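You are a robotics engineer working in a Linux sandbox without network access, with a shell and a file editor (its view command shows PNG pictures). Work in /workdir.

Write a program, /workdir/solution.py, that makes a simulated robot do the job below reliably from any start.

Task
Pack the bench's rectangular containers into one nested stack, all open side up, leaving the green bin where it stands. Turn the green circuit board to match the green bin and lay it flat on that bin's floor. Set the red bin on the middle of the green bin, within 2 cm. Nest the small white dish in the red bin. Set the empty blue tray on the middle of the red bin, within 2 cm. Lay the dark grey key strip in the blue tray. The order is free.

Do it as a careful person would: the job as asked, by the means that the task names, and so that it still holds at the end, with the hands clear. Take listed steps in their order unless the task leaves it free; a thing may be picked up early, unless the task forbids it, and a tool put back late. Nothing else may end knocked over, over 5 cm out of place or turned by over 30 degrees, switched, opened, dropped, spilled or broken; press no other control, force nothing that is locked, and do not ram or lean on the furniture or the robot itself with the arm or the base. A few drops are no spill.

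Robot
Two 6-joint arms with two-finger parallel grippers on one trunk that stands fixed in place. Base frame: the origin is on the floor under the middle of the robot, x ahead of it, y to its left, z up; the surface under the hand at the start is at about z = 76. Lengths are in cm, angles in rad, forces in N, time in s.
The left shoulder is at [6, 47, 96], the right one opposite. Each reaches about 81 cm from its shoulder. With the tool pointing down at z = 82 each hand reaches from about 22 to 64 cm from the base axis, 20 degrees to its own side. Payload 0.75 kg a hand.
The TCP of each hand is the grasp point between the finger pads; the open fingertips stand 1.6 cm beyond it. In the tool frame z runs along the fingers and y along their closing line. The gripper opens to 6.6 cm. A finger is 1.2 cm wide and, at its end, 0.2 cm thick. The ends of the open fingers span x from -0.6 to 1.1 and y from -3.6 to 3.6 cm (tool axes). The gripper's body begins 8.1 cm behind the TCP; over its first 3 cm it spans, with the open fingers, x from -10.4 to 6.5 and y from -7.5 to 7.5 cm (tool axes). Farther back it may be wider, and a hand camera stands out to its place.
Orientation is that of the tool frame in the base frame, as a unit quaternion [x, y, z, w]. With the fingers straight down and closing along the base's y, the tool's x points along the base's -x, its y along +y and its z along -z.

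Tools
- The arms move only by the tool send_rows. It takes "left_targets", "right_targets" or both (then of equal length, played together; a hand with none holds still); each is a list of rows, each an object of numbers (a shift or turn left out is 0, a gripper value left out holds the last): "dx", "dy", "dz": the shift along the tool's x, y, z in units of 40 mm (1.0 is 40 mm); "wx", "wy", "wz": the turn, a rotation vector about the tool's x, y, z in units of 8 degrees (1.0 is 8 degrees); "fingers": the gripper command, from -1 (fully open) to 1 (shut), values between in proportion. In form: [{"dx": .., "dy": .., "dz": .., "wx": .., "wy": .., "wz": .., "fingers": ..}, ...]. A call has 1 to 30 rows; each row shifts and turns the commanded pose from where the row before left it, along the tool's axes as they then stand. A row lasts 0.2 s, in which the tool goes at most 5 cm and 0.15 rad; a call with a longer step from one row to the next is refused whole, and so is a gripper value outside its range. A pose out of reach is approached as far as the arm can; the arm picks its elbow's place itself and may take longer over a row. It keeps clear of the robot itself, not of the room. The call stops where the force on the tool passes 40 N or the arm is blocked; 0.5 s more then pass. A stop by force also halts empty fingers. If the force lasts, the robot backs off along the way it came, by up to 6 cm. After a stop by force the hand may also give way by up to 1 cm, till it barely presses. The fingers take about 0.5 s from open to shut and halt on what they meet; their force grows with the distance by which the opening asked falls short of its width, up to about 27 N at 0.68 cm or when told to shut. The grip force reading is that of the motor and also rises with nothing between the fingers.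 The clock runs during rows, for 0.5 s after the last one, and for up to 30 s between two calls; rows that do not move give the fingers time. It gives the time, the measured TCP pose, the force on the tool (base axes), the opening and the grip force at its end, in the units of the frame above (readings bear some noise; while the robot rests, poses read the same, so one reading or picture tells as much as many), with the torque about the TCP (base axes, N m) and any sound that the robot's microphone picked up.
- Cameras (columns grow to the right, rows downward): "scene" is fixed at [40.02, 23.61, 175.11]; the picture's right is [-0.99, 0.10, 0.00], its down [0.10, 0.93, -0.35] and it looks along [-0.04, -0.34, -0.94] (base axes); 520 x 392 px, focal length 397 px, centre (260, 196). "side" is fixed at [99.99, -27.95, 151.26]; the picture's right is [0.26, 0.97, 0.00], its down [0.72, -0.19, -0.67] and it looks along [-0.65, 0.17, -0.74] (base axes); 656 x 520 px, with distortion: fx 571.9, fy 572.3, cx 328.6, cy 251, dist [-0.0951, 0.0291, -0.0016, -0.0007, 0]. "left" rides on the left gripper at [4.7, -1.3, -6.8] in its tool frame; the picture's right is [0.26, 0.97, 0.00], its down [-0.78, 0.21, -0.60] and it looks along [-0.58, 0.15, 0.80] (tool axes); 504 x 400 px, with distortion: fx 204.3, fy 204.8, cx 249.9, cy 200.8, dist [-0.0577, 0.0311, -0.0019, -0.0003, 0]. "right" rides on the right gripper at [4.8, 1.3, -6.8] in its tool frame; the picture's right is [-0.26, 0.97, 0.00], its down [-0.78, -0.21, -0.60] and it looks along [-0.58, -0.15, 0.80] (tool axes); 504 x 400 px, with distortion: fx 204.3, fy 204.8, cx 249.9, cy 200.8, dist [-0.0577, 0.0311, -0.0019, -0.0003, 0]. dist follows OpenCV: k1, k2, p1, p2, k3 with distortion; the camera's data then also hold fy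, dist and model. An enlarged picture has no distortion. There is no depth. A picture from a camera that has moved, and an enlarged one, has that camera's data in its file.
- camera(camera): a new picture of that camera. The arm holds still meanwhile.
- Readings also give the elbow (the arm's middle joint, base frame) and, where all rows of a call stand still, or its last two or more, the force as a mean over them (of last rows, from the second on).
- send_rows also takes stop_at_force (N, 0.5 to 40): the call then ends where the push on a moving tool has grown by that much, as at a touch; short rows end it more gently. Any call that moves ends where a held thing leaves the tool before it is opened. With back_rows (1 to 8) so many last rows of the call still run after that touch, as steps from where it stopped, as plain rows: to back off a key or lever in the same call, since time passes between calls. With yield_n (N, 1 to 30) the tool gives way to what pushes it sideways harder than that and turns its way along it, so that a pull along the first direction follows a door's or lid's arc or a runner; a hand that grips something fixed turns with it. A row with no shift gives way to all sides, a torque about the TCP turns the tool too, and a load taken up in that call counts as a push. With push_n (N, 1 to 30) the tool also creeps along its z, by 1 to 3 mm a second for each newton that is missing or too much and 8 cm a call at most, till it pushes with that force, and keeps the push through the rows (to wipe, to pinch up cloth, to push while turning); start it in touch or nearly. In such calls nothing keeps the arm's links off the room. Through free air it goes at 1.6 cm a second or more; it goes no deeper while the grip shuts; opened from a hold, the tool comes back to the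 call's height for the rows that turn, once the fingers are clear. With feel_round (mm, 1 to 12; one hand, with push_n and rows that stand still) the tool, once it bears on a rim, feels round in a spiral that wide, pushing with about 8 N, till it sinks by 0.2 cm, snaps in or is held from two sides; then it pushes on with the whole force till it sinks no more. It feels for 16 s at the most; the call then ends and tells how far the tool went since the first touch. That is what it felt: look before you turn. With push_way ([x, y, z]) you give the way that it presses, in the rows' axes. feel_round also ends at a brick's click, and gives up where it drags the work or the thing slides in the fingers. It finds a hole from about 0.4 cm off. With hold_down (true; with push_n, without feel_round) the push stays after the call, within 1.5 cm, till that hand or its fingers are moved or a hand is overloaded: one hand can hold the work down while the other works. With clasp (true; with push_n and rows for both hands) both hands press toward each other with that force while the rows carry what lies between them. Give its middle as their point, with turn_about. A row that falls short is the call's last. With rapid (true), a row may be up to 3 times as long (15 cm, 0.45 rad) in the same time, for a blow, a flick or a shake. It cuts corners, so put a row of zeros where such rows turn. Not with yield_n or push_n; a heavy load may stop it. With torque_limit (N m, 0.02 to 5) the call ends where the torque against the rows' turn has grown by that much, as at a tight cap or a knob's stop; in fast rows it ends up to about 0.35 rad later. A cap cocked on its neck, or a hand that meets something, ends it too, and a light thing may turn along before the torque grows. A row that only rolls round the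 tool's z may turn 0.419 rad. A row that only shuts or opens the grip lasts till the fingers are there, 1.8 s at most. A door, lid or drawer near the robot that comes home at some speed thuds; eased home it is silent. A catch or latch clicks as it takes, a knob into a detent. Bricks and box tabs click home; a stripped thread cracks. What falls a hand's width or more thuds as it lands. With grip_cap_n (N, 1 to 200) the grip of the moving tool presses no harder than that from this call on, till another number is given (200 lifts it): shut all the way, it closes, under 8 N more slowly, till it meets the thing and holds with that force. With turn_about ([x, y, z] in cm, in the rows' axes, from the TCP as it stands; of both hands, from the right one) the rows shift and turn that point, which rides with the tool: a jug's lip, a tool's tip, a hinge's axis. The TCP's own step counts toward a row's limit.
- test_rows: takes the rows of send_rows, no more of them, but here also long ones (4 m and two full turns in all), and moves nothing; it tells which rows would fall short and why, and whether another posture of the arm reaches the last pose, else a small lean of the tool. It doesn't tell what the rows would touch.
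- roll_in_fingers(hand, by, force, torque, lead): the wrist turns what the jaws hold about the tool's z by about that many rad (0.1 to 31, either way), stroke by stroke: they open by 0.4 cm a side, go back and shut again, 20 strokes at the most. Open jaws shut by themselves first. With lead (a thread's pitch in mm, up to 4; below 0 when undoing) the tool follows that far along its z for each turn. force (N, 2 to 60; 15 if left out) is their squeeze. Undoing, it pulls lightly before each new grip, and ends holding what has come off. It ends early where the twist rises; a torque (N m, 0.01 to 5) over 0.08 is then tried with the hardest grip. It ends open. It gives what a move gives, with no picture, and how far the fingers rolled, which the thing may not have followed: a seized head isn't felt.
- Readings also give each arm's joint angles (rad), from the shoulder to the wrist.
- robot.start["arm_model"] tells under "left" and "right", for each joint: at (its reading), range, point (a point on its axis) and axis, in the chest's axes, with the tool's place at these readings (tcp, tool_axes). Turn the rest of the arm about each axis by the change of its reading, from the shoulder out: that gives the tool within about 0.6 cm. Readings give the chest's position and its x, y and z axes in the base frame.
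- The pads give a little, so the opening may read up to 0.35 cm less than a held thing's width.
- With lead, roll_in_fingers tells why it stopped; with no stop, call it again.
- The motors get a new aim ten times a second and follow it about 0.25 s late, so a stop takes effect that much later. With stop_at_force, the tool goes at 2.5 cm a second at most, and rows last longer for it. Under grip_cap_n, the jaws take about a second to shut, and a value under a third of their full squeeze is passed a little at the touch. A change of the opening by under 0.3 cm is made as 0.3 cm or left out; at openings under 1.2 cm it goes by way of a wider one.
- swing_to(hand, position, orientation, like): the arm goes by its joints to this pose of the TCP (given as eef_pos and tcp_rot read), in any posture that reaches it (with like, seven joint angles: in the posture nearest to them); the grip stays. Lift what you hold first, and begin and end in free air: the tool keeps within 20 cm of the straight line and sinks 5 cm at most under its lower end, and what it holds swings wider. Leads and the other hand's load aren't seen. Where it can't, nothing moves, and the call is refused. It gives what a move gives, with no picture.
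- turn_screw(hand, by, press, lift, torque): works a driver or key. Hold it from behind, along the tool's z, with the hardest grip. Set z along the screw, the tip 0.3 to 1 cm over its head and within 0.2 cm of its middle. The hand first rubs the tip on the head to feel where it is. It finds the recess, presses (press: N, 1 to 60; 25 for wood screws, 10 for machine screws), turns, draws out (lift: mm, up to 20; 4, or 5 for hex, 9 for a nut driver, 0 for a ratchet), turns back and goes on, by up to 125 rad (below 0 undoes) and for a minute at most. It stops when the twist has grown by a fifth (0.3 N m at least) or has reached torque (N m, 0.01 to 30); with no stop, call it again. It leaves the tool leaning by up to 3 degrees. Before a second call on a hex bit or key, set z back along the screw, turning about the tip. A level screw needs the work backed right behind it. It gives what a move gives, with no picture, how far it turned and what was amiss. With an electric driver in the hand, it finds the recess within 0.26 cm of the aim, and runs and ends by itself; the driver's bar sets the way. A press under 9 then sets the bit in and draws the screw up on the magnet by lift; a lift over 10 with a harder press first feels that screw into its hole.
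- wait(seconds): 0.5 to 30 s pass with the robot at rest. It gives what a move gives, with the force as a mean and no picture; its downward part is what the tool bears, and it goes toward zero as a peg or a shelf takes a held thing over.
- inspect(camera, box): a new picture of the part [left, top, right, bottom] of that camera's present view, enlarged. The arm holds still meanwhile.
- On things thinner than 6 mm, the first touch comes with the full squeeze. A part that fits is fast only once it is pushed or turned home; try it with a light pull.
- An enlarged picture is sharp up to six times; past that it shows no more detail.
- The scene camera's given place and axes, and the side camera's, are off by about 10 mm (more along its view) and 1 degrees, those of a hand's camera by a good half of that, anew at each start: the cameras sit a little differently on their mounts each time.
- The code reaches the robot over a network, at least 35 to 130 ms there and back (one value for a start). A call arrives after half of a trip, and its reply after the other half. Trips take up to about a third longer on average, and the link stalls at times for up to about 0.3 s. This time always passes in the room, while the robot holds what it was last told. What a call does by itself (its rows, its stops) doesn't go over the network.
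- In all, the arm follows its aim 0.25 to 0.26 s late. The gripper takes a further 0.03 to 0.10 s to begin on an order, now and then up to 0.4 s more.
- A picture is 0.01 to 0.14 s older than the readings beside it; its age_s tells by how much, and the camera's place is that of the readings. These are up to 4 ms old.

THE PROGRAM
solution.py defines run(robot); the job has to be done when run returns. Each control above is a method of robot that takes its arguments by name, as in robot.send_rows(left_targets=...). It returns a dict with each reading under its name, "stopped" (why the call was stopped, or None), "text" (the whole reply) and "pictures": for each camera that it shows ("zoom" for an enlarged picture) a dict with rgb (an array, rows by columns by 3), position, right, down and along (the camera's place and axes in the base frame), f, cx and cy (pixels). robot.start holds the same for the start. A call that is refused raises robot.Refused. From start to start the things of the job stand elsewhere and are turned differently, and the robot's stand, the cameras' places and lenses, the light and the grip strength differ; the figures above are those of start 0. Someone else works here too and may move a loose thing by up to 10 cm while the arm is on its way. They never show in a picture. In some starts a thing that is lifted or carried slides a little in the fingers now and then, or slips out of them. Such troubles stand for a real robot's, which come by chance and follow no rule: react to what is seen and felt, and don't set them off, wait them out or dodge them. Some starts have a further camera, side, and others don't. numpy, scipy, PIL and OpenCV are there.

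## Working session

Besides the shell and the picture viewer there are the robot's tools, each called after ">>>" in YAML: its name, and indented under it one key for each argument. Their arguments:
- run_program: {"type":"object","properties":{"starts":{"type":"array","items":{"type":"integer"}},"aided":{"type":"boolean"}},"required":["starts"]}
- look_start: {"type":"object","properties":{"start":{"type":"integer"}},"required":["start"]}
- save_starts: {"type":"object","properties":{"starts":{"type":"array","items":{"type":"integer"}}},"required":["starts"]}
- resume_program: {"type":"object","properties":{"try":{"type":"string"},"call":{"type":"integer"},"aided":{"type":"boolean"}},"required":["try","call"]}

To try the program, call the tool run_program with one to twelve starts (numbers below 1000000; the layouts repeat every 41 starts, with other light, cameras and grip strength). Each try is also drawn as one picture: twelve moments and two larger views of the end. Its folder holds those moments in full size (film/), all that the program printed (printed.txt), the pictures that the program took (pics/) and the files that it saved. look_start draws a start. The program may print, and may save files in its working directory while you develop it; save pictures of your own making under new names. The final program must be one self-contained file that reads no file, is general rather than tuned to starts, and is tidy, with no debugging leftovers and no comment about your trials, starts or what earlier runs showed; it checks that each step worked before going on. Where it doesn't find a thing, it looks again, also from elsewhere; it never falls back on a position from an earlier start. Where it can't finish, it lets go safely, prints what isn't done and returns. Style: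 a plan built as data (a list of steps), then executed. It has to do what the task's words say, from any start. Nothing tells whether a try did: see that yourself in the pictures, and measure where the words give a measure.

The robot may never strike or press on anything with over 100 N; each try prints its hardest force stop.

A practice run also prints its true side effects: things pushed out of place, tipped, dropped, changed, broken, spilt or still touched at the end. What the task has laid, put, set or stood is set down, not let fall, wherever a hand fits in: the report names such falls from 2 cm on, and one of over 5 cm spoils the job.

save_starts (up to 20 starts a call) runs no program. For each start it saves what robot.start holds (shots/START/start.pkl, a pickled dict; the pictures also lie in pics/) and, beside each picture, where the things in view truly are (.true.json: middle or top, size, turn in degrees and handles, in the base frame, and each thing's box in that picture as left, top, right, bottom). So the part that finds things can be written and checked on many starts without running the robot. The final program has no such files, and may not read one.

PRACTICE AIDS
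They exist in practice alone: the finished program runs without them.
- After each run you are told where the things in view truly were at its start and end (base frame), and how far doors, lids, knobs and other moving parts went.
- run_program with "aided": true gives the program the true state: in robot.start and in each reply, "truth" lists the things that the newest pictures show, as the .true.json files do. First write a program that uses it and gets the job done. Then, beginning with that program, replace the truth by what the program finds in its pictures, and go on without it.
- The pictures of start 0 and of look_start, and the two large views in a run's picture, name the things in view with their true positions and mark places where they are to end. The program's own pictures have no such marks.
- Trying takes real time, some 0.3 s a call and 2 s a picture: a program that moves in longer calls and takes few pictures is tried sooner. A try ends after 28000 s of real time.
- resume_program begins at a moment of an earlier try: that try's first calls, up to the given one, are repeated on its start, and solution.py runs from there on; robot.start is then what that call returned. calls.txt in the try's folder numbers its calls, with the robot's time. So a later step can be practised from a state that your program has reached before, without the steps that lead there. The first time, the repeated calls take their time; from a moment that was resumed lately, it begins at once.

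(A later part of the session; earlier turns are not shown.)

```bash
cd /workdir/dev && cat parts/40_world.py parts/50_arm.py
```

```text
# ---------------------------------------------------------------- what is believed about the robot and the things

BENCH = 76.0
WORK_AREA = np.array([47.0, -8.0, BENCH]), (27, 50)
SCENE_ERRORS = np.r_[1.2, 1.2, 1.8, np.full(3, DEG)]
ARM_ERRORS = np.r_[np.array([0.9, 0.7, 0.9, 4, 2.5, 3]) * DEG, 0.6, 0.6, 0.6, 0.5, 0.5, 0.6, np.full(3, 0.4 * DEG)]
FINGERS = Fingers()
SEEN, PLAIN = 0.27, 0.52  # support that confirms a belief, and that leaves no doubt
CONVINCING = 0.12  # evidence that founds a new belief

# A guess at a thing's pose, a region around one, and what a search made of that; odds count as evidence.
Guess = namedtuple("Guess", "pose covariance odds")
Region = namedtuple("Region", "guess span")
Find = namedtuple("Find", "merit guess point")


def spread(shift, height, tilt, yaw):
    return np.diag([shift, shift, height, tilt * DEG, tilt * DEG, yaw * DEG]) ** 2


def evidence(matches, strict=False):
    """What these matches say for a belief (or, below zero, against it): the more is in view, the more they count."""
    return sum(match.visible * ((match.proof if strict else match.support) - 0.3) - 0.002 * min(match.surprise, 30)
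               for match in matches)


def tool_reading(reply, side):
    return frame(Rotation.from_quat(reply[side + "_tcp_rot"]).as_matrix(), reply[side + "_eef_pos"])


def joint_reading(reply, side):
    signs = [-1, 1, 1, -1, 1, -1] if side == "left" else 1
    return np.array(reply[side + "_joint angles"])[[0, 1, 3, 4, 5, 6]] * signs


class World:
    """A Kalman filter over the scene camera's error, each arm's errors (six joint offsets, a shift of its base,
    its camera's mount) and the pose of each thing, which is kept in the frame of the hand or container that bears it."""

    def __init__(self, start):
        sigmas = {"scene": SCENE_ERRORS, "left": ARM_ERRORS, "right": ARM_ERRORS, **{name: np.ones(6) for name in SHAPES}}
        ends = np.cumsum([len(s) for s in sigmas.values()])
        self.slot = {key: np.arange(end - len(s), end) for (key, s), end in zip(sigmas.items(), ends)}
        self.x, self.P = np.zeros(ends[-1]), np.diag(np.concatenate(list(sigmas.values())) ** 2)
        self.mount = {side: inverse(tool_reading(start, side)) @ View(side, start["pictures"][side]).read for side in SHOULDER}
        self.q = {side: joint_reading(start, side) for side in SHOULDER}
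        self.opening = {side: start[side + "_width"] for side in SHOULDER}
        self.anchor, self.bearer, self.lost = dict.fromkeys(SHAPES, flat(WORK_AREA[0])), {}, set(SHAPES)

    def tool(self, side, x=None, q=None):
        """Where the tool truly is, at the present joint readings or at q."""
        error = (self.x if x is None else x)[self.slot[side]]
        return shifted(forward(side, (self.q[side] if q is None else q) + error[:6]), error[6:9])

    def joints_to_reach(self, side, poses):
        """The joint readings at which the tool truly stands at these poses."""
        error, poses = self.x[self.slot[side]], poses.copy()
        poses[..., :3, 3] -= error[6:9]
        return joints_for(side, poses) - error[:6]

    def camera(self, view, x=None):
        error = (self.x if x is None else x)[self.slot[view.camera]]
        if view.camera == "scene":
            return nudge(view.read, error)
        return self.tool(view.camera, x) @ nudge(self.mount[view.camera], error[9:])

    def pose(self, name, x=None):
        """The pose of a thing or a hand; for a lost thing, where it was last believed to be."""
        if name not in SHAPES:
            return self.tool(name, x) if name else np.eye(4)
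        return self.pose(self.bearer.get(name), x) @ nudge(self.anchor[name], (self.x if x is None else x)[self.slot[name]])

    def within(self, name, container):
        return inverse(self.pose(container)) @ self.pose(name)

    def chain(self, name):
        """The thing, what bears it, what bears that, and so on."""
        return [name] + self.chain(self.bearer.get(name)) if name else []

    @property
    def known(self):
        return [name for name in SHAPES if self.lost.isdisjoint(self.chain(name))]

    @property
    def standing(self):
        return [name for name in self.known if self.chain(name)[-1] not in SHOULDER]

    def load_of(self, bearer):
        return [name for name in self.known if bearer in self.chain(name)[1:]]

    def is_covered(self, name):
        return any(SHAPES[other].wall and at[2] > 3 and np.hypot(*at[:2]) < 6
                   for other in self.standing for at in [self.within(other, name)[:3, 3]])

    def container_under(self, name, pose):
        """The container that a thing at this pose lies in or on, if any."""
        for other in sorted(self.standing, key=lambda other: -self.pose(other)[2, 3]):
            size, at = SHAPES[other].size, apply(inverse(self.pose(other)), pose[:3, 3])
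            fits = at[2] > (-0.5 if SHAPES[name].size[0] < size[0] - 2 else 1.5)
            if SHAPES[other].wall and fits and np.all(np.abs(at[:2]) < size[:2] / 2) and name not in self.chain(other):
                return other
        return None

    def put(self, name, pose, covariance, hand=None):
        """Drops what was known of a thing and starts again from this pose."""
        k = self.slot[name]
        self.x[k], self.P[k], self.P[:, k] = 0, 0, 0
        self.loosen(name, covariance)
        self.bearer[name] = hand or self.container_under(name, pose)
        self.anchor[name] = inverse(self.pose(self.bearer[name])) @ pose
        self.lost.discard(name)

    def loosen(self, key, covariance):
        k = self.slot[key]
        self.P[np.ix_(k, k)] += covariance

    def forget(self, name):
        self.put(name, self.pose(name), np.eye(6))
        self.lost.add(name)

    def moved_arm(self, side, q):
        """Takes a new joint reading; the arm's errors drift a little with its posture."""
        k = self.slot[side][:9]
        drift = np.r_[np.array([0.04, 0.04, 0.06, 0.15, 0.15, 0.15]) * DEG, 0.04, 0.04, 0.04]
        self.P[k, k] += drift ** 2 * min(np.abs(q - self.q[side]).max() / 0.5, 1)
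        self.q[side] = q

    def open_view(self, camera, picture):
        view = View(camera, picture)
        if camera in SHOULDER:
            self.moved_arm(camera, joints_for(camera, view.read @ inverse(self.mount[camera])))
        self.cover_robot(view)
        return view

    def cover_robot(self, view):
        view.pose = self.camera(view)
        view.covered[:] = 0
        cube = grid(*[[-1, 1]] * 3)
        for side, shoulder in SHOULDER.items():
            tool, (elbow, wrist, _) = self.tool(side), skeleton(side, self.q[side])
            for sign, heights in itertools.product((-1, 1), ([0, 4.5], [4.5, 6.5, 7.5, 8.5, 9.5])):
                view.cover(apply(tool, finger_corners(sign, self.opening[side], heights)), 4)
            if side != view.camera:
                view.cover(apply(tool, grid([-10.4, 6.5], [-3, 3], [-6, -14])), 2)
                view.cover(apply(tool, grid([-4, 3], [-8, 8], [-6.5, -15])), 2)
                for a, b in ((shoulder, elbow), (elbow, wrist), (wrist, wrist + 8 * tool[:3, 2])):
                    view.cover(np.r_[a + 3 * cube, b + 3 * cube], 2)

    def relative(self, view, name):
        """Where the thing should show (in the base frame, the camera taken as fixed), how that changes with the
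        state, and its covariance."""
        view.pose, prior = self.camera(view), self.pose(name)
        H = np.zeros((6, len(self.x)))
        for i in np.concatenate([self.slot[key] for key in {view.camera, *self.chain(name)}]):
            x = self.x.copy()
            x[i] += 1e-4
            H[:, i] = offset(view.pose @ inverse(self.camera(view, x)) @ self.pose(name, x), prior) / 1e-4
        return prior, H, H @ self.P @ H.T + spread(0.02, 0.02, 0.1, 0.1)

    def blockers(self, name):
        return [(SHAPES[other], self.pose(other)) for other in self.known if other != name and SHAPES[other].wall]

    def absorb(self, view, name, match):
        """Updates the state by a match, made in a view whose pose is still the one it was matched with."""
        prior, H, S = self.relative(view, name)
        gain = self.P @ H.T @ np.linalg.inv(S)
        after = np.linalg.inv(np.linalg.inv(S) + match.information)
        A, floor = match.information, np.linalg.inv(spread(0.03, 0.04, 0.25, 0.15))
        kept = np.linalg.inv(np.linalg.inv(S) + A - A @ np.linalg.solve(A + floor, A))
        wanted = kept @ (np.eye(6) - A @ np.linalg.inv(A + floor)) @ np.linalg.solve(after, offset(match.pose, prior))
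        in_camera = inverse(view.pose) @ nudge(prior, wanted)
        for _ in range(2):
            self.x += gain @ offset(view.pose @ in_camera, view.pose @ inverse(self.camera(view)) @ self.pose(name))
        self.P -= gain @ (S - kept) @ gain.T
        view.pose = self.camera(view)

    def see_fingers(self, view):
        """Finds how a hand's camera sits on its mount, from the open fingers in its picture."""
        prior, _, S = self.relative(view, view.camera)
        starts = [shifted(prior, view.pose[:3, :3] @ d) for d in grid([-0.8, 0, 0.8], [-0.8, 0, 0.8], [0])]
        covered, view.covered = view.covered, np.zeros_like(view.covered)
        best = max((Match(view, FINGERS, start, prior, S, reaches=(24, 14, 8, 4)) for start in starts),
                   key=lambda m: m.support)
        view.covered = covered
        if best.support < 0.55:
            return False
        self.absorb(view, view.camera, best)
        self.cover_robot(view)
        return True

    def match(self, view, name, around=True):
        """The best match of a thing that is consistent with what is believed; around says to search its leeway."""
        shape, (prior, _, S) = SHAPES[name], self.relative(view, name)
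        span, swing = 3 * np.sqrt(max(S[0, 0], S[1, 1])), 3 * np.sqrt(S[5, 5])
        starts = [prior]
        if around and span > 0.6:
            starts += [pose for _, pose in search(view, shape, prior, (span + 0.5, span + 0.5), swing, 2)]
        matches = [Match(view, shape, start, prior, S, self.blockers(name)) for start in starts]
        return max(matches, key=lambda m: m.support - 0.004 * m.surprise)

    def share_shown(self, view, name):
        view.pose = self.camera(view)
        return measure_edges(view, SHAPES[name], self.pose(name), 2, self.blockers(name))[1]

    def confirm(self, views, name, around=True):
        """Updates the beliefs by a thing's matches in those views that should show it, and returns the matches."""
        matches = []
        for view in views:
            if self.share_shown(view, name) > 0.12:
                matches.append(self.match(view, name, around))
                if matches[-1].support > SEEN:
                    self.absorb(view, name, matches[-1])
        return matches

    def try_out(self, views, name, guess, hand=None):
        """The evidence for a guess, the world as it would be with it, and its matches."""
        trial = copy.deepcopy(self)
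        trial.put(name, guess.pose, guess.covariance, hand)
        matches = trial.confirm(views, name, around=False)
        return evidence(matches, strict=not hand) + guess.odds, trial, matches

    def adopt(self, other):
        vars(self).update(vars(other))

    def resting_places(self, name, middle, span):
        """Where near middle a thing may lie level: on the bench, on a container's floor or on its free rim."""
        shape = SHAPES[name]
        sunk = 0.5 * (middle[1] > -15 and isinstance(shape, Board))
        regions = [Region(Guess(flat([*middle[:2], BENCH - sunk]), spread(2, 0.25 + 0.3 * sunk, 1, 5), 0), span)]
        for other in self.standing:
            below, M = SHAPES[other], self.pose(other)
            covered = any(SHAPES[top].size[0] > below.size[0] - 3 and SHAPES[top].wall and name not in self.chain(top)
                          for top in self.load_of(other))
            near = np.all(np.abs(M[:2, 3] - middle[:2]) < np.add(span, 10))
            if below.wall and near and not covered and name not in self.chain(other):
                heights = [(below.size[2], -0.03)] + [(below.floor, 0.03)] * bool(np.all(shape.size[:2] < below.size[:2] - 1))
                regions += [Region(Guess(M @ flat(z * UP), spread(2, 0.25, 1, 5), odds), below.size[:2] / 2) for z, odds in heights]
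        return regions

    def leaning_places(self, name):
        """How a thing may lie aslant near where it was lost."""
        middle = self.pose(name)[:3, 3]
        point = [*middle[:2], (BENCH + 2 + middle[2]) / 2]
        slopes = [np.eye(3)] + [turn(2, way) @ turn(1, 24 * DEG) for way in np.arange(6) * 60 * DEG]
        return [Region(Guess(frame(R, point), spread(2, 3, 10, 8), -0.12), (7, 7)) for R in slopes]

    def seek(self, view, name, regions):
        """The finds of a thing in these regions, the best first, whatever was believed of it."""
        shape, trial, finds = SHAPES[name], copy.deepcopy(self), []
        view.pose = self.camera(view)
        for guess, span in regions:
            for score, pose in search(view, shape, guess.pose, span, np.pi, 5 if max(span) > 20 else 2):
                if shape.period == np.pi and pose[:3, 0] @ self.pose(name)[:3, 0] < 0:
                    pose = pose @ frame(turn(2, np.pi))
                trial.put(name, pose, guess.covariance)
                match = trial.match(view, name, around=False)
                finds.append(Find(evidence([match], strict=True) + 0.5 * score + guess.odds, guess._replace(pose=pose),
                                  match.pose[:3, 3]))
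        return sorted(finds, key=lambda find: -find.merit)

    def best_elsewhere(self, views, name, regions):
        """The best outcome of trying each view's best finds in all the views."""
        outcomes = [self.try_out(views[i:] + views[:i], name, find.guess)
                    for i, view in enumerate(views) for find in self.seek(view, name, regions)[:3]]
        return max(outcomes, key=lambda outcome: outcome[0])

    def locate(self, view, name, regions):
        """Searches the view for a lost thing, and tells whether it was found."""
        weight, trial, _ = self.best_elsewhere([view], name, regions)
        if weight > CONVINCING:
            self.adopt(trial)
        return weight > CONVINCING

    def follow(self, views, name):
        """Confirms a standing thing, unless the views make it clear that it has been moved."""
        before = copy.deepcopy(self)
        matches = self.confirm(views, name)
        if max((match.proof for match in matches), default=1) < PLAIN:
            weight, trial, rivals = before.best_elsewhere(views, name, before.resting_places(name, before.pose(name)[:3, 3], (12, 12)))
            if weight > CONVINCING + max(evidence(matches) + 0.03, 0):
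                self.adopt(trial)
                return rivals
        return matches

    def follow_held(self, views, name):
        """Finds how a held thing sits now: it may have slid or swivelled between the pads, and its load in it."""
        hand = self.bearer[name]
        pads = self.tool(hand) @ frame(p=PAD - 0.6 * UP)
        lever = np.eye(6)
        lever[:3, 3:] = np.cross((inverse(pads) @ self.pose(name))[:3, 3], np.eye(3))
        play = lever @ np.diag([0.3, 0.2, 0.35, 2.5 * DEG, 4 * DEG, 2.5 * DEG]) ** 2 @ lever.T + spread(0.1, 0.1, 0, 0)
        for thing in self.load_of(name):
            self.loosen(thing, spread(0.8, 0, 0, 5))
        guesses = [Guess(pads @ frame(turn(1, swivel * DEG), slide * UP) @ inverse(pads) @ self.pose(name), play,
                         -0.04 * slide - 0.003 * abs(swivel)) for slide, swivel in grid([0, 0.9], [0, -9, 9, -19, 19])]
        _, trial, matches = max((self.try_out(views, name, guess, hand) for guess in guesses), key=lambda outcome: outcome[0])
        if any(match.support > SEEN for match in matches):
            self.adopt(trial)
        return matches

    def take_in(self, views, watch=()):
        """Updates the beliefs by all that these views of one moment show, and gives the support of each thing that
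        should show. The things in watch are searched for nearby if they do not show plainly where they were."""
        for view in views:
            if view.camera in SHOULDER and self.opening[view.camera] > FULL_OPENING - 0.1:
                self.see_fingers(view)
        plainness = {name: max(self.share_shown(view, name) for view in views) * SHAPES[name].size[1] for name in self.known}
        seen = {}
        for name in sorted(plainness, key=lambda name: (self.bearer[name] not in SHOULDER, -plainness[name])):
            check = self.follow_held if self.bearer[name] in SHOULDER else self.follow if name in watch else self.confirm
            for match in check(views, name):
                seen[name] = max(seen.get(name, 0), match.support * (match.support > SEEN))
        return seen

    def calibrate(self, side, pictures):
        """Learns an arm's errors from its camera's pictures of known things. The errors are large and a first match
        may be wrong, so several are tried as the first, and the outcome that fits everything best is kept."""
        def outcome(errors):
            trial = copy.deepcopy(self)
            trial.x[self.slot[side]] = errors
            return sum(sum(trial.take_in([trial.open_view(side, picture)]).values()) for picture in pictures), trial

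        seeds = []
        for picture in pictures:
            ready = copy.deepcopy(self)
            view = ready.open_view(side, picture)
            ready.see_fingers(view)
            for name in ready.known:
                trial = copy.deepcopy(ready)
                matches = trial.confirm([view], name)
                seeds.append((evidence(matches, strict=True) * SHAPES[name].size[1], trial.x[self.slot[side]]))
        seeds = [self.x[self.slot[side]]] + [errors for _, errors in sorted(seeds, key=lambda seed: -seed[0])[:3]]
        best = max(map(outcome, seeds), key=lambda result: result[0])
        self.adopt(max(best, outcome(best[1].x[self.slot[side]]), key=lambda result: result[0])[1])

# ---------------------------------------------------------------- moving an arm


class Trouble(Exception):
    """Something did not go as planned; the step is looked at afresh."""


def eased(count):
    """count fractions up to 1 that start and end gently."""
    t = np.arange(1, count + 1) / count
    return t - 0.6 * np.sin(2 * np.pi * t) / (2 * np.pi)


def between(A, B, pace):
    """Poses on the straight way from A to B, about pace cm (or pace / 30 rad) apart."""
    d = offset(B, A)
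    count = int(np.ceil(max(np.linalg.norm(d[:3]), 30 * np.linalg.norm(d[3:]), 0.1) / pace))
    return np.array([nudge(A, d * t) for t in eased(count)])


class Arm:
    """Brings the true tool to poses, allowing for the arm's estimated errors and for its joints' friction."""

    def __init__(self, robot, world, side):
        self.robot, self.world, self.side = robot, world, side
        self.aim = self.sent = tool_reading(robot.start, side)
        self.wanted = world.q[side].copy()
        self.bias, self.way = np.zeros(6), np.zeros(6)

    def lag(self, q):
        """How far the joints' aims have to lie beyond q, given the way in which each last turned."""
        lever = np.linalg.norm((skeleton(self.side, q)[1] - SHOULDER[self.side])[:2])
        friction = np.array([2.2, 0.4 * lever, 4.5, 2, 3, 2])
        return self.bias + (np.array([0, 12.5 - 0.5 * lever, 0, 0, 0, 0]) + self.way * friction) / 1000

    def aims_for(self, q):
        """The commanded poses, a row apart, that bring the joints to q."""
        self.way, self.wanted = np.clip(self.way + (q - self.wanted) / 0.0015, -1, 1), q
        start, self.aim = self.aim, forward(self.side, q + self.lag(q))
        d = offset(self.aim, start)
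        count = int(np.ceil(max(np.linalg.norm(d[:3]) / 4.8, np.linalg.norm(d[3:]) / 0.145, 1e-6)))
        return [nudge(start, d * (i + 1) / count) for i in range(count)]

    def send(self, aims, opening=None):
        for first in range(0, len(aims), 30):
            poses, rows = [self.sent] + aims[first:first + 30], []
            for A, B in zip(poses, poses[1:]):
                d = offset(inverse(A) @ B, np.eye(4))
                rows.append(dict(zip(("dx", "dy", "dz", "wx", "wy", "wz"), np.r_[d[:3] / 4, d[3:] / (8 * DEG)].tolist())))
            if opening is not None:
                rows[0]["fingers"] = float(np.clip(1 - 2 * opening / FULL_OPENING, -1, 1))
            try:
                reply = self.robot.send_rows(**{self.side + "_targets": rows})
            except self.robot.Refused as refusal:
                self.halt(self.sent, f"its move was refused ({refusal})")
            self.sent = poses[-1]
            self.world.moved_arm(self.side, joint_reading(reply, self.side))
            self.world.opening[self.side] = reply[self.side + "_width"]
            if reply["stopped"]:
                self.halt(tool_reading(reply, self.side), reply["stopped"].split(";")[0])

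    def halt(self, commanded, why):
        self.aim = self.sent = commanded
        self.wanted, self.way = self.world.q[self.side].copy(), np.zeros(6)
        raise Trouble(f"the {self.side} arm did not finish its move: {why}")

    def run(self, path, opening=None, free=True):
        """Follows a path of joint readings; in free air, what is left over is learnt for the next move."""
        self.send([aim for q in path for aim in self.aims_for(q)] + [self.aim], opening)
        if free:
            self.learn()

    def learn(self):
        miss = np.clip(self.wanted - self.world.q[self.side], -0.04, 0.04)
        self.bias += miss
        self.wanted = self.wanted - miss

    def line(self, goal, pace=1.5, **options):
        here = self.world.tool(self.side, q=self.wanted)
        self.run(self.world.joints_to_reach(self.side, between(here, goal, pace)), **options)

    def miss(self, goal):
        return goal[:3, 3] - self.world.tool(self.side)[:3, 3]

    def settle(self, goal, across=0.17):
        """Corrects until the tool stands within across of goal, sideways."""
        for _ in range(3):
            if np.linalg.norm(self.miss(goal)[:2]) < across:
                break
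            self.line(shifted(goal, min(-self.miss(goal)[2] - 0.1, 0.5) * UP))

    def touch_down(self, goal, depths):
        """Goes to these depths under goal in turn until the hand is held up, and then stops pressing."""
        for depth in depths:
            self.line(shifted(goal, -depth * UP), 0.5, free=False)
            print("   down", depth, self.miss(shifted(goal, -depth * UP)))
            if self.miss(goal)[2] - depth < -0.25:
                self.wanted, self.way = self.world.q[self.side].copy(), np.zeros(6)
                self.line(shifted(self.world.tool(self.side), 0.05 * UP), free=False)
                return True
        return False

    def fingers(self, opening):
        self.send([self.aim] * 3, opening)
        return self.world.opening[self.side]
```

```bash
cd /workdir/dev && cat parts/60_planner.py
```

```text
# ---------------------------------------------------------------- choosing grips, places and ways

REACH = 58.5
DETOUR, MAKING_ROOM, AWKWARD = 6.0, 2.5, 17.0  # costs of moves
JOINT_LOW = np.array([-2.9, -1.7, 0.6, -1.9, 0.25, -2.85])
JOINT_HIGH = np.array([2.9, 1.12, 2.6, 1.9, 2.08, 2.85])
BODY = np.r_[grid([-2.5, 0, 2], np.arange(-7.5, 7.6), [-7.4]), grid(np.arange(-10.4, -2), [-2.5, 0, 2.5], [-8.1]),
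             grid([3.5, 5, 6.5], np.arange(-3, 3.1), [-6.3]), grid([-10.4, -6, 3], [-2.5, 0, 2.5], [-12.5]),
             grid([-2.5, 2], [-7.5, 7.5], [-10]), grid([-2.5, 2.5], [-2.5, 2.5], [-16, -20])]


def finger_points(opening):
    return np.concatenate([finger_corners(sign, opening, np.arange(0, 7.3, 0.6)) for sign in (-1, 1)])


OPEN_HAND = np.r_[BODY, finger_points(FULL_OPENING)]


def pointing(point, heading, lean):
    """The tool with the middle of its fingertips at point. The fingers lean toward heading and close across it."""
    R = turn(2, heading) @ turn(1, np.pi - lean)
    return frame(R, np.asarray(point) - R @ PAD)


class Grip:
    """A tool pose in a thing's frame, the width that it closes on, and how much less it is liked than the best."""

    def __init__(self, kind, point, heading, lean, width, spare, cost):
        self.kind, self.width, self.cost = kind, width, cost + (lean / 0.5) ** 2
        self.tool = pointing(np.array(point) + 0.4 * abs(np.sin(lean)) * UP, heading, lean)
        self.opening, self.release = min(width + spare, FULL_OPENING), np.clip(width + 0.8, 1.3, FULL_OPENING)


def grips_on(shape):
    """Containers are pinched by a wall, the strip across its width, the board by its connector, a tab or its edges."""
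    length, width, height = shape.size
    if shape.wall:
        z, far = max(height - 2.8, shape.floor + 0.25), 0.02 * (length - width) ** 2
        spots = [((along * length, s * (width / 2 - 0.1), z), 0, shape.wall, 0.3 * abs(along * length))
                 for s in (-1, 1) for along in (0, -0.15, 0.15)]
        spots += [((s * (length / 2 - 0.1), along * width, z), np.pi / 2, shape.wall, far + 0.3 * abs(along * width))
                  for s in (-1, 1) for along in (0, -0.22, 0.22)]
    elif isinstance(shape, Strip):
        spots = [((along, 0, 0.15), 0, width, 0.4 * abs(along)) for along in (0, -1.15, 1.15, -3.6, 3.6)]
    else:
        spots = [((5.08, -0.7, shape.face + 0.03), np.pi / 2, 0.6, 0), ((-6.2, 1.9, 0.1), 0, 2.1, 2.5),
                 ((6.5, 1.9, 0.1), 0, 2.1, 2.5), ((0, 0, 0.1), 0, width, 3.5)]
    return [Grip((i, flip), point, heading + flip * np.pi, lean, thickness, spare, cost + extra)
            for i, (point, heading, thickness, cost) in enumerate(spots) for flip in (0, 1)
            for lean in np.arange(-40, 41, 8) * DEG for spare, extra in ((2.0, 0), (1.2, 0.5))]


GRIPS = {name: grips_on(shape) for name, shape in SHAPES.items()}


def distance_to(shape, pose, points, solid=False):
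    """From points to a container's walls, or to a solid thing."""
    x, y, z = (points @ row[:3] + row[3] for row in inverse(pose)[:3])
    x, y = np.abs(x) - shape.size[0] / 2 + 0.8, np.abs(y) - shape.size[1] / 2 + 0.8
    aside = np.sqrt(np.maximum(x, 0) ** 2 + np.maximum(y, 0) ** 2) + np.minimum(np.maximum(x, y), 0) - 0.8
    if shape.wall and not solid:
        aside = np.abs(aside + shape.wall / 2) - shape.wall / 2
    return np.sqrt(np.maximum(aside, 0) ** 2 + np.maximum(z - shape.size[2], 0) ** 2)


def carried(poses, points):
    """The points as they lie at each of the poses."""
    return points @ np.swapaxes(poses[:, :3, :3], 1, 2) + poses[:, None, :3, 3]


def footprint(shape, margin):
    return grid(*(np.linspace(-a / 2 - margin, a / 2 + margin, int(a / 1.2) + 2) for a in shape.size[:2]), [0])


class Ground:
    """A map of the bench from the scene picture: the pale mat, the green mat, and other people's things on them.
    What the job's things hide is taken to be like the bench beside them."""
    CORNER, CELL, CELLS = np.array([15.0, -75.0]), 0.5, np.array([150, 260])

    def __init__(self, world, view):
        points = grid(*(c + self.CELL * np.arange(n) for c, n in zip(self.CORNER, self.CELLS)), [BENCH])
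        uv = view.pixels(points).reshape(*self.CELLS, 2)
        rgb, shown = view.colours(uv), view.shows(uv)
        ours = np.zeros(len(points), bool)
        for name in world.known:
            M, eye = world.pose(name), view.pose[:3, 3]
            for height in np.linspace(0, M[2, 3] + SHAPES[name].size[2] - BENCH, 5):
                above = points + (eye - points) * height / (eye[2] - BENCH)
                ours |= distance_to(SHAPES[name], M, above * [1, 1, 0] + M[2, 3] * UP, solid=True) < 1
        ours = ours.reshape(self.CELLS)
        brightness = rgb.max(2)
        green = (MAT(rgb) > 0.5) & shown
        light = (brightness > 0.65 * np.percentile(brightness[pale(rgb) > 0.5], 85)) & shown & ~green
        beside = tuple(distance_transform_edt(ours, return_distances=False, return_indices=True))
        self.light, self.green = (cv2.medianBlur(a[beside].astype(np.uint8), 5) > 0 for a in (light, green))
        plain = cv2.morphologyEx((self.light | self.green | ours).astype(np.uint8), cv2.MORPH_CLOSE, np.ones((3, 3)))
        bench = cv2.fillConvexPoly(np.zeros_like(plain), cv2.convexHull(cv2.findNonZero(plain)), 1)
        self.clutter = (cv2.erode(bench, np.ones((5, 5))) > plain) & shown

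    def at(self, layer, points):
        i, j = np.moveaxis(np.clip((points[..., :2] - self.CORNER) / self.CELL + 0.5, 0, self.CELLS - 1).astype(int), -1, 0)
        return layer[i, j]


# One arm's pick and placing: at the target of this index or, on the way there, at spot.
Move = namedtuple("Move", "cost side grip index spot", defaults=(np.inf, None, None, None, None))


class Planner:
    def __init__(self, world):
        self.world, self.ground = world, None
        self.failures = Counter()

    def clearance(self, poses, points, ignore=(), solid=False):
        """For each pose, the least distance from the points that ride on it to the known things."""
        X, least = carried(poses, points), np.full(len(poses), 9.0)
        for name in self.world.standing:
            if name not in ignore:
                M, shape = self.world.pose(name), SHAPES[name]
                near = np.linalg.norm(poses[:, :2, 3] - M[:2, 3], axis=1) < shape.size[0] / 2 + 21
                if near.any():
                    least[near] = np.minimum(least[near], distance_to(shape, M, X[near], solid).min(1))
        return least

    def strain(self, side, tools, slack):
        """A cost for standing near the end of the arm's reach or of a joint's range; infinite beyond."""
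        q = self.world.joints_to_reach(side, tools)
        room = np.minimum(q - JOINT_LOW, JOINT_HIGH - q)
        cost = 4 * ramp(room[:, 2], 0.45, 0) ** 2 + ramp(room, 0.2, 0).sum(1) + 0.06 * q[:, 5] ** 2
        return np.where(room.min(1) > -0.06 * slack, cost, np.inf)

    def standing_cost(self, side, name, held, poses, opening, slack=False):
        """The cost of having the hand on the thing (held: the tool in its frame) at each of these poses."""
        tools, shape, fingers = poses @ held, SHAPES[name], finger_points(opening)
        raised = tools.copy()
        raised[:, 2, 3] += 5
        cost = np.maximum(self.strain(side, tools, slack), self.strain(side, raised, slack))
        ok = np.isfinite(cost)
        if ok.any():
            tools = tools[ok]
            hand = carried(tools, np.r_[BODY, fingers])
            body = np.minimum(self.clearance(tools, BODY), hand[:, :len(BODY), 2].min(1) - BENCH - 1)
            body = np.minimum(body, distance_to(shape, np.eye(4), apply(held, BODY)).min())
            load = self.world.load_of(name)
            room = np.minimum(self.clearance(tools, fingers, [name] + load), 0.6 * (body - 0.3))
            for other in load:
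                room = np.minimum(room, 0.3 + distance_to(SHAPES[other], self.world.within(other, name),
                                                          apply(held, fingers)).min())
            cluttered = self.ground.at(self.ground.clutter, hand) * ramp(hand[..., 2] - BENCH, 9, 3) ** 2
            cost[ok] += np.where(room > (0.05 if slack else 0.2), 5 * ramp(room, 1.4, 0) ** 2 + 4 * cluttered.max(1), np.inf)
        return cost

    def taking_cost(self, side, name, grip, sources):
        cost = grip.cost + self.failures[side, name, grip.kind] ** 2 / 2
        return cost + self.standing_cost(side, name, grip.tool, sources, grip.opening)

    def best_move(self, name, targets, dislike):
        """The cheapest way of bringing a thing to one of the targets, by either arm and any grip."""
        source, best = self.world.pose(name), Move()
        swing = np.abs(wrap(yaw_of(targets) - yaw_of(source)))
        takes = [Move(self.taking_cost(side, name, grip, source[None])[0], side, grip) for side in SHOULDER for grip in GRIPS[name]]
        for take, side, grip, _, _ in sorted(takes, key=lambda move: move.cost):
            if take + dislike.min() >= best.cost:
                break
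            total = take + dislike + 0.3 * swing + self.standing_cost(side, name, grip.tool, targets, grip.release)
            while total.min() < best.cost:
                index = total.argmin()
                if self.carry(side, name, grip.tool, source, targets[index]) is not None:
                    best = Move(total[index], side, grip, index)
                total[np.abs(swing - swing[index]) < 0.4] = np.inf
        return best

    def targets(self, step):
        return self.world.pose(step.onto) @ step.places

    def costs_from(self, step, spots):
        """What a step would cost the right arm if its thing lay at each of the spots."""
        costs, targets = np.full(len(spots), np.inf), self.targets(step)
        for grip in sorted(GRIPS[step.thing], key=lambda grip: grip.cost):
            if grip.cost < costs.min() + 3:
                leave = (self.standing_cost("right", step.thing, grip.tool, targets, grip.release) + step.dislike).min()
                if grip.cost + leave < costs.min() + 3:
                    costs = np.minimum(costs, leave + self.taking_cost("right", step.thing, grip, spots))
        return costs

    def futures(self, steps):
        """Planners for the bench as it may be after these steps, with the twists to one side or to the other."""
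        futures = [copy.deepcopy(self), copy.deepcopy(self)]
        for future, index in zip(futures, (0, -1)):
            for step in steps:
                future.world.put(step.thing, future.targets(step)[index], np.eye(6))
        return futures

    def choose(self, step, futures, detour):
        """The move for a step whose turn comes in one of these futures: straight to a target when that time comes,
        or else now to a free spot from which the right arm can go on."""
        best = max((future.best_move(step.thing, future.targets(step), step.dislike) for future in futures),
                   key=lambda move: move.cost)
        spots, cramped = self.free_spots(step.thing) if best.cost > detour + 2 else ([], [])
        if len(spots):
            onward = detour + cramped + np.max([future.costs_from(step, spots) for future in futures], 0)
            good = np.argsort(onward)[:600]
            move = self.best_move(step.thing, spots[good], onward[good])
            if move.cost < best.cost:
                return move._replace(spot=spots[good[move.index]])
        return best

    def onward(self, side, name, opening, targets, dislike):
        """For a thing as it now sits in the hand: the index of the best target, and the path to hover above it."""
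        source, held = self.world.pose(name), self.world.within(side, name)
        swing = np.abs(wrap(yaw_of(targets) - yaw_of(source)))
        total = self.standing_cost(side, name, held, targets, opening, slack=True) + dislike + 0.3 * swing
        for index in np.argsort(total)[:min(np.isfinite(total).sum(), 40)]:
            path = self.carry(side, name, held, source, targets[index], slack=True)
            if path is not None:
                return index, path
        raise Trouble(f"there is no way to carry the {name} on")

    def refuges(self, name, source):
        """Where a held thing can be set down again, and a cost for each: where it came from, or on a free spot."""
        spots, cost = self.free_spots(name)
        taken = self.clearance(source[None], footprint(SHAPES[name], -0.2))[0] < 0.1
        return np.r_[source[None], spots], np.r_[np.inf if taken else 0, 2 + cost]

    def free_spots(self, name):
        """Poses on plain, free bench where a thing can wait for the next hand, and a cost for each."""
        shape, places = SHAPES[name], grid(np.arange(24, 56, 1.5), np.arange(-24, 18, 1.5), [BENCH])
        yaws = np.arange(0, shape.period, 15 * DEG)
        poses = np.tile(np.eye(4), (len(places) * len(yaws), 1, 1))
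        poses[:, :3, :3], poses[:, :3, 3] = turn(2, np.tile(yaws, len(places))), np.repeat(places, len(yaws), 0)
        foot = footprint(shape, 0.5)
        light, green = (self.ground.at(layer, carried(poses, foot)).mean(1) for layer in (self.ground.light, self.ground.green))
        poses[:, 2, 3] -= 0.5 * (light < 0.05)
        keep = light + green > 0.96
        room = self.clearance(poses[keep], foot, [name] + self.world.load_of(name), solid=True)
        cost = 2 * ramp(room, 3, 1) + 4 * (np.minimum(light, green)[keep] > 0.03) + 30 * (1 - light - green)[keep]
        return poses[keep][room > 1], cost[room > 1]

    def carry(self, side, name, held, start, end, slack=False, pace=1.6):
        """Joint path that lifts the held thing (held: the tool in its frame) from start, as little as clears what
        is in the way, and brings it to hover above end; None if the arm cannot follow."""
        rim = SHAPES[name].outline[0] * [1, 1, 0]
        points = np.r_[rim, 0.5 * rim, apply(held, np.r_[BODY, finger_points(0.5)[::3]])]
        riding = [name] + self.world.load_of(name)
        short = wrap(yaw_of(end) - yaw_of(start))
        for swing in (short, short - np.sign(short) * 2 * np.pi):
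            count = int(np.ceil(max(np.linalg.norm((end - start)[:2, 3]), 20 * abs(swing), 1) / pace))
            spin = np.r_[0, 0, 0, 0, 0, swing]
            rest = offset(end, nudge(start, spin))
            across = np.array([nudge(nudge(start, spin * t), rest * t) for t in np.r_[0, eased(count)]])
            for height in max(start[2, 3], end[2, 3] + 2.5) + np.arange(16):
                across[:, 2, 3] = height
                if self.clearance(across, points, riding, solid=True).min() > 2.0:
                    break
            tools = np.r_[between(start, across[0], pace), across[1:]] @ held
            reached = np.array([self.within_reach(side, tool) for tool in tools])
            path = self.world.joints_to_reach(side, reached)
            if (np.abs(reached - tools)[[0, -1]].max() < 1.0 + slack and np.abs(np.diff(path, axis=0)).max() < 0.5
                    and np.minimum(path - JOINT_LOW, JOINT_HIGH - path).min() > -0.1 - 0.05 * slack
                    and self.clearance(reached[-count:] @ inverse(held), points, riding, solid=True).min() > 1.2 - 0.4 * slack):
                return path
        return None

    def within_reach(self, side, tool):
        """The tool pose, drawn level toward the shoulder as far as is needed to reach it."""
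        wrist = tool[:3, 3] - HAND * tool[:3, 2] - SHOULDER[side]
        out, most = np.linalg.norm(wrist[:2]), np.sqrt(REACH ** 2 - wrist[2] ** 2)
        return shifted(tool, np.r_[wrist[:2], 0] * min(most / out - 1, 0))

    def clear_above(self, side, tool, least):
        """The tool pose raised by least, or by as much more as the wide open hand needs to be clear of everything."""
        poses = np.array([self.within_reach(side, shifted(tool, height * UP)) for height in least + np.arange(12)])
        return poses[np.argmax(self.clearance(poses, OPEN_HAND, solid=True) > 1)]

    def travel(self, side, goal):
        """Joint path for the empty hand: up, over everything, and down to goal."""
        here = self.world.tool(side)
        for height in np.arange(BENCH + 11, BENCH + 30, 2):
            a, b = (self.within_reach(side, shifted(M, max(height - M[2, 3], 0) * UP)) for M in (here, goal))
            qa, qb = self.world.joints_to_reach(side, np.array([a, b]))
            count = int(np.ceil(max(np.abs(qb - qa).max() / 0.085, np.linalg.norm((b - a)[:3, 3]) / 2.8, 1)))
            over = qa + eased(count)[:, None] * (qb - qa)
            tools = np.array([self.world.tool(side, q=q) for q in over])
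            if self.clearance(tools, OPEN_HAND, solid=True).min() > 3 and carried(tools, OPEN_HAND)[..., 2].min() > BENCH + 9:
                break
        up, down = (self.world.joints_to_reach(side, between(A, B, 2.2)) for A, B in ((here, a), (b, goal)))
        return np.r_[up, over, down]

    def vantage(self, side, point, distance, spin):
        """A tool pose from which the hand's camera sees point above its fingers."""
        heading = np.arctan2(*(point - SHOULDER[side])[1::-1])
        for lean in np.arange(0, 46, 5) * DEG:
            tool = pointing(point, heading, lean) @ frame(turn(2, spin), [-2, 0, -distance])
            if np.linalg.norm(tool[:3, 3] - HAND * tool[:3, 2] - SHOULDER[side]) < REACH - 2:
                break
        return self.within_reach(side, tool)
```

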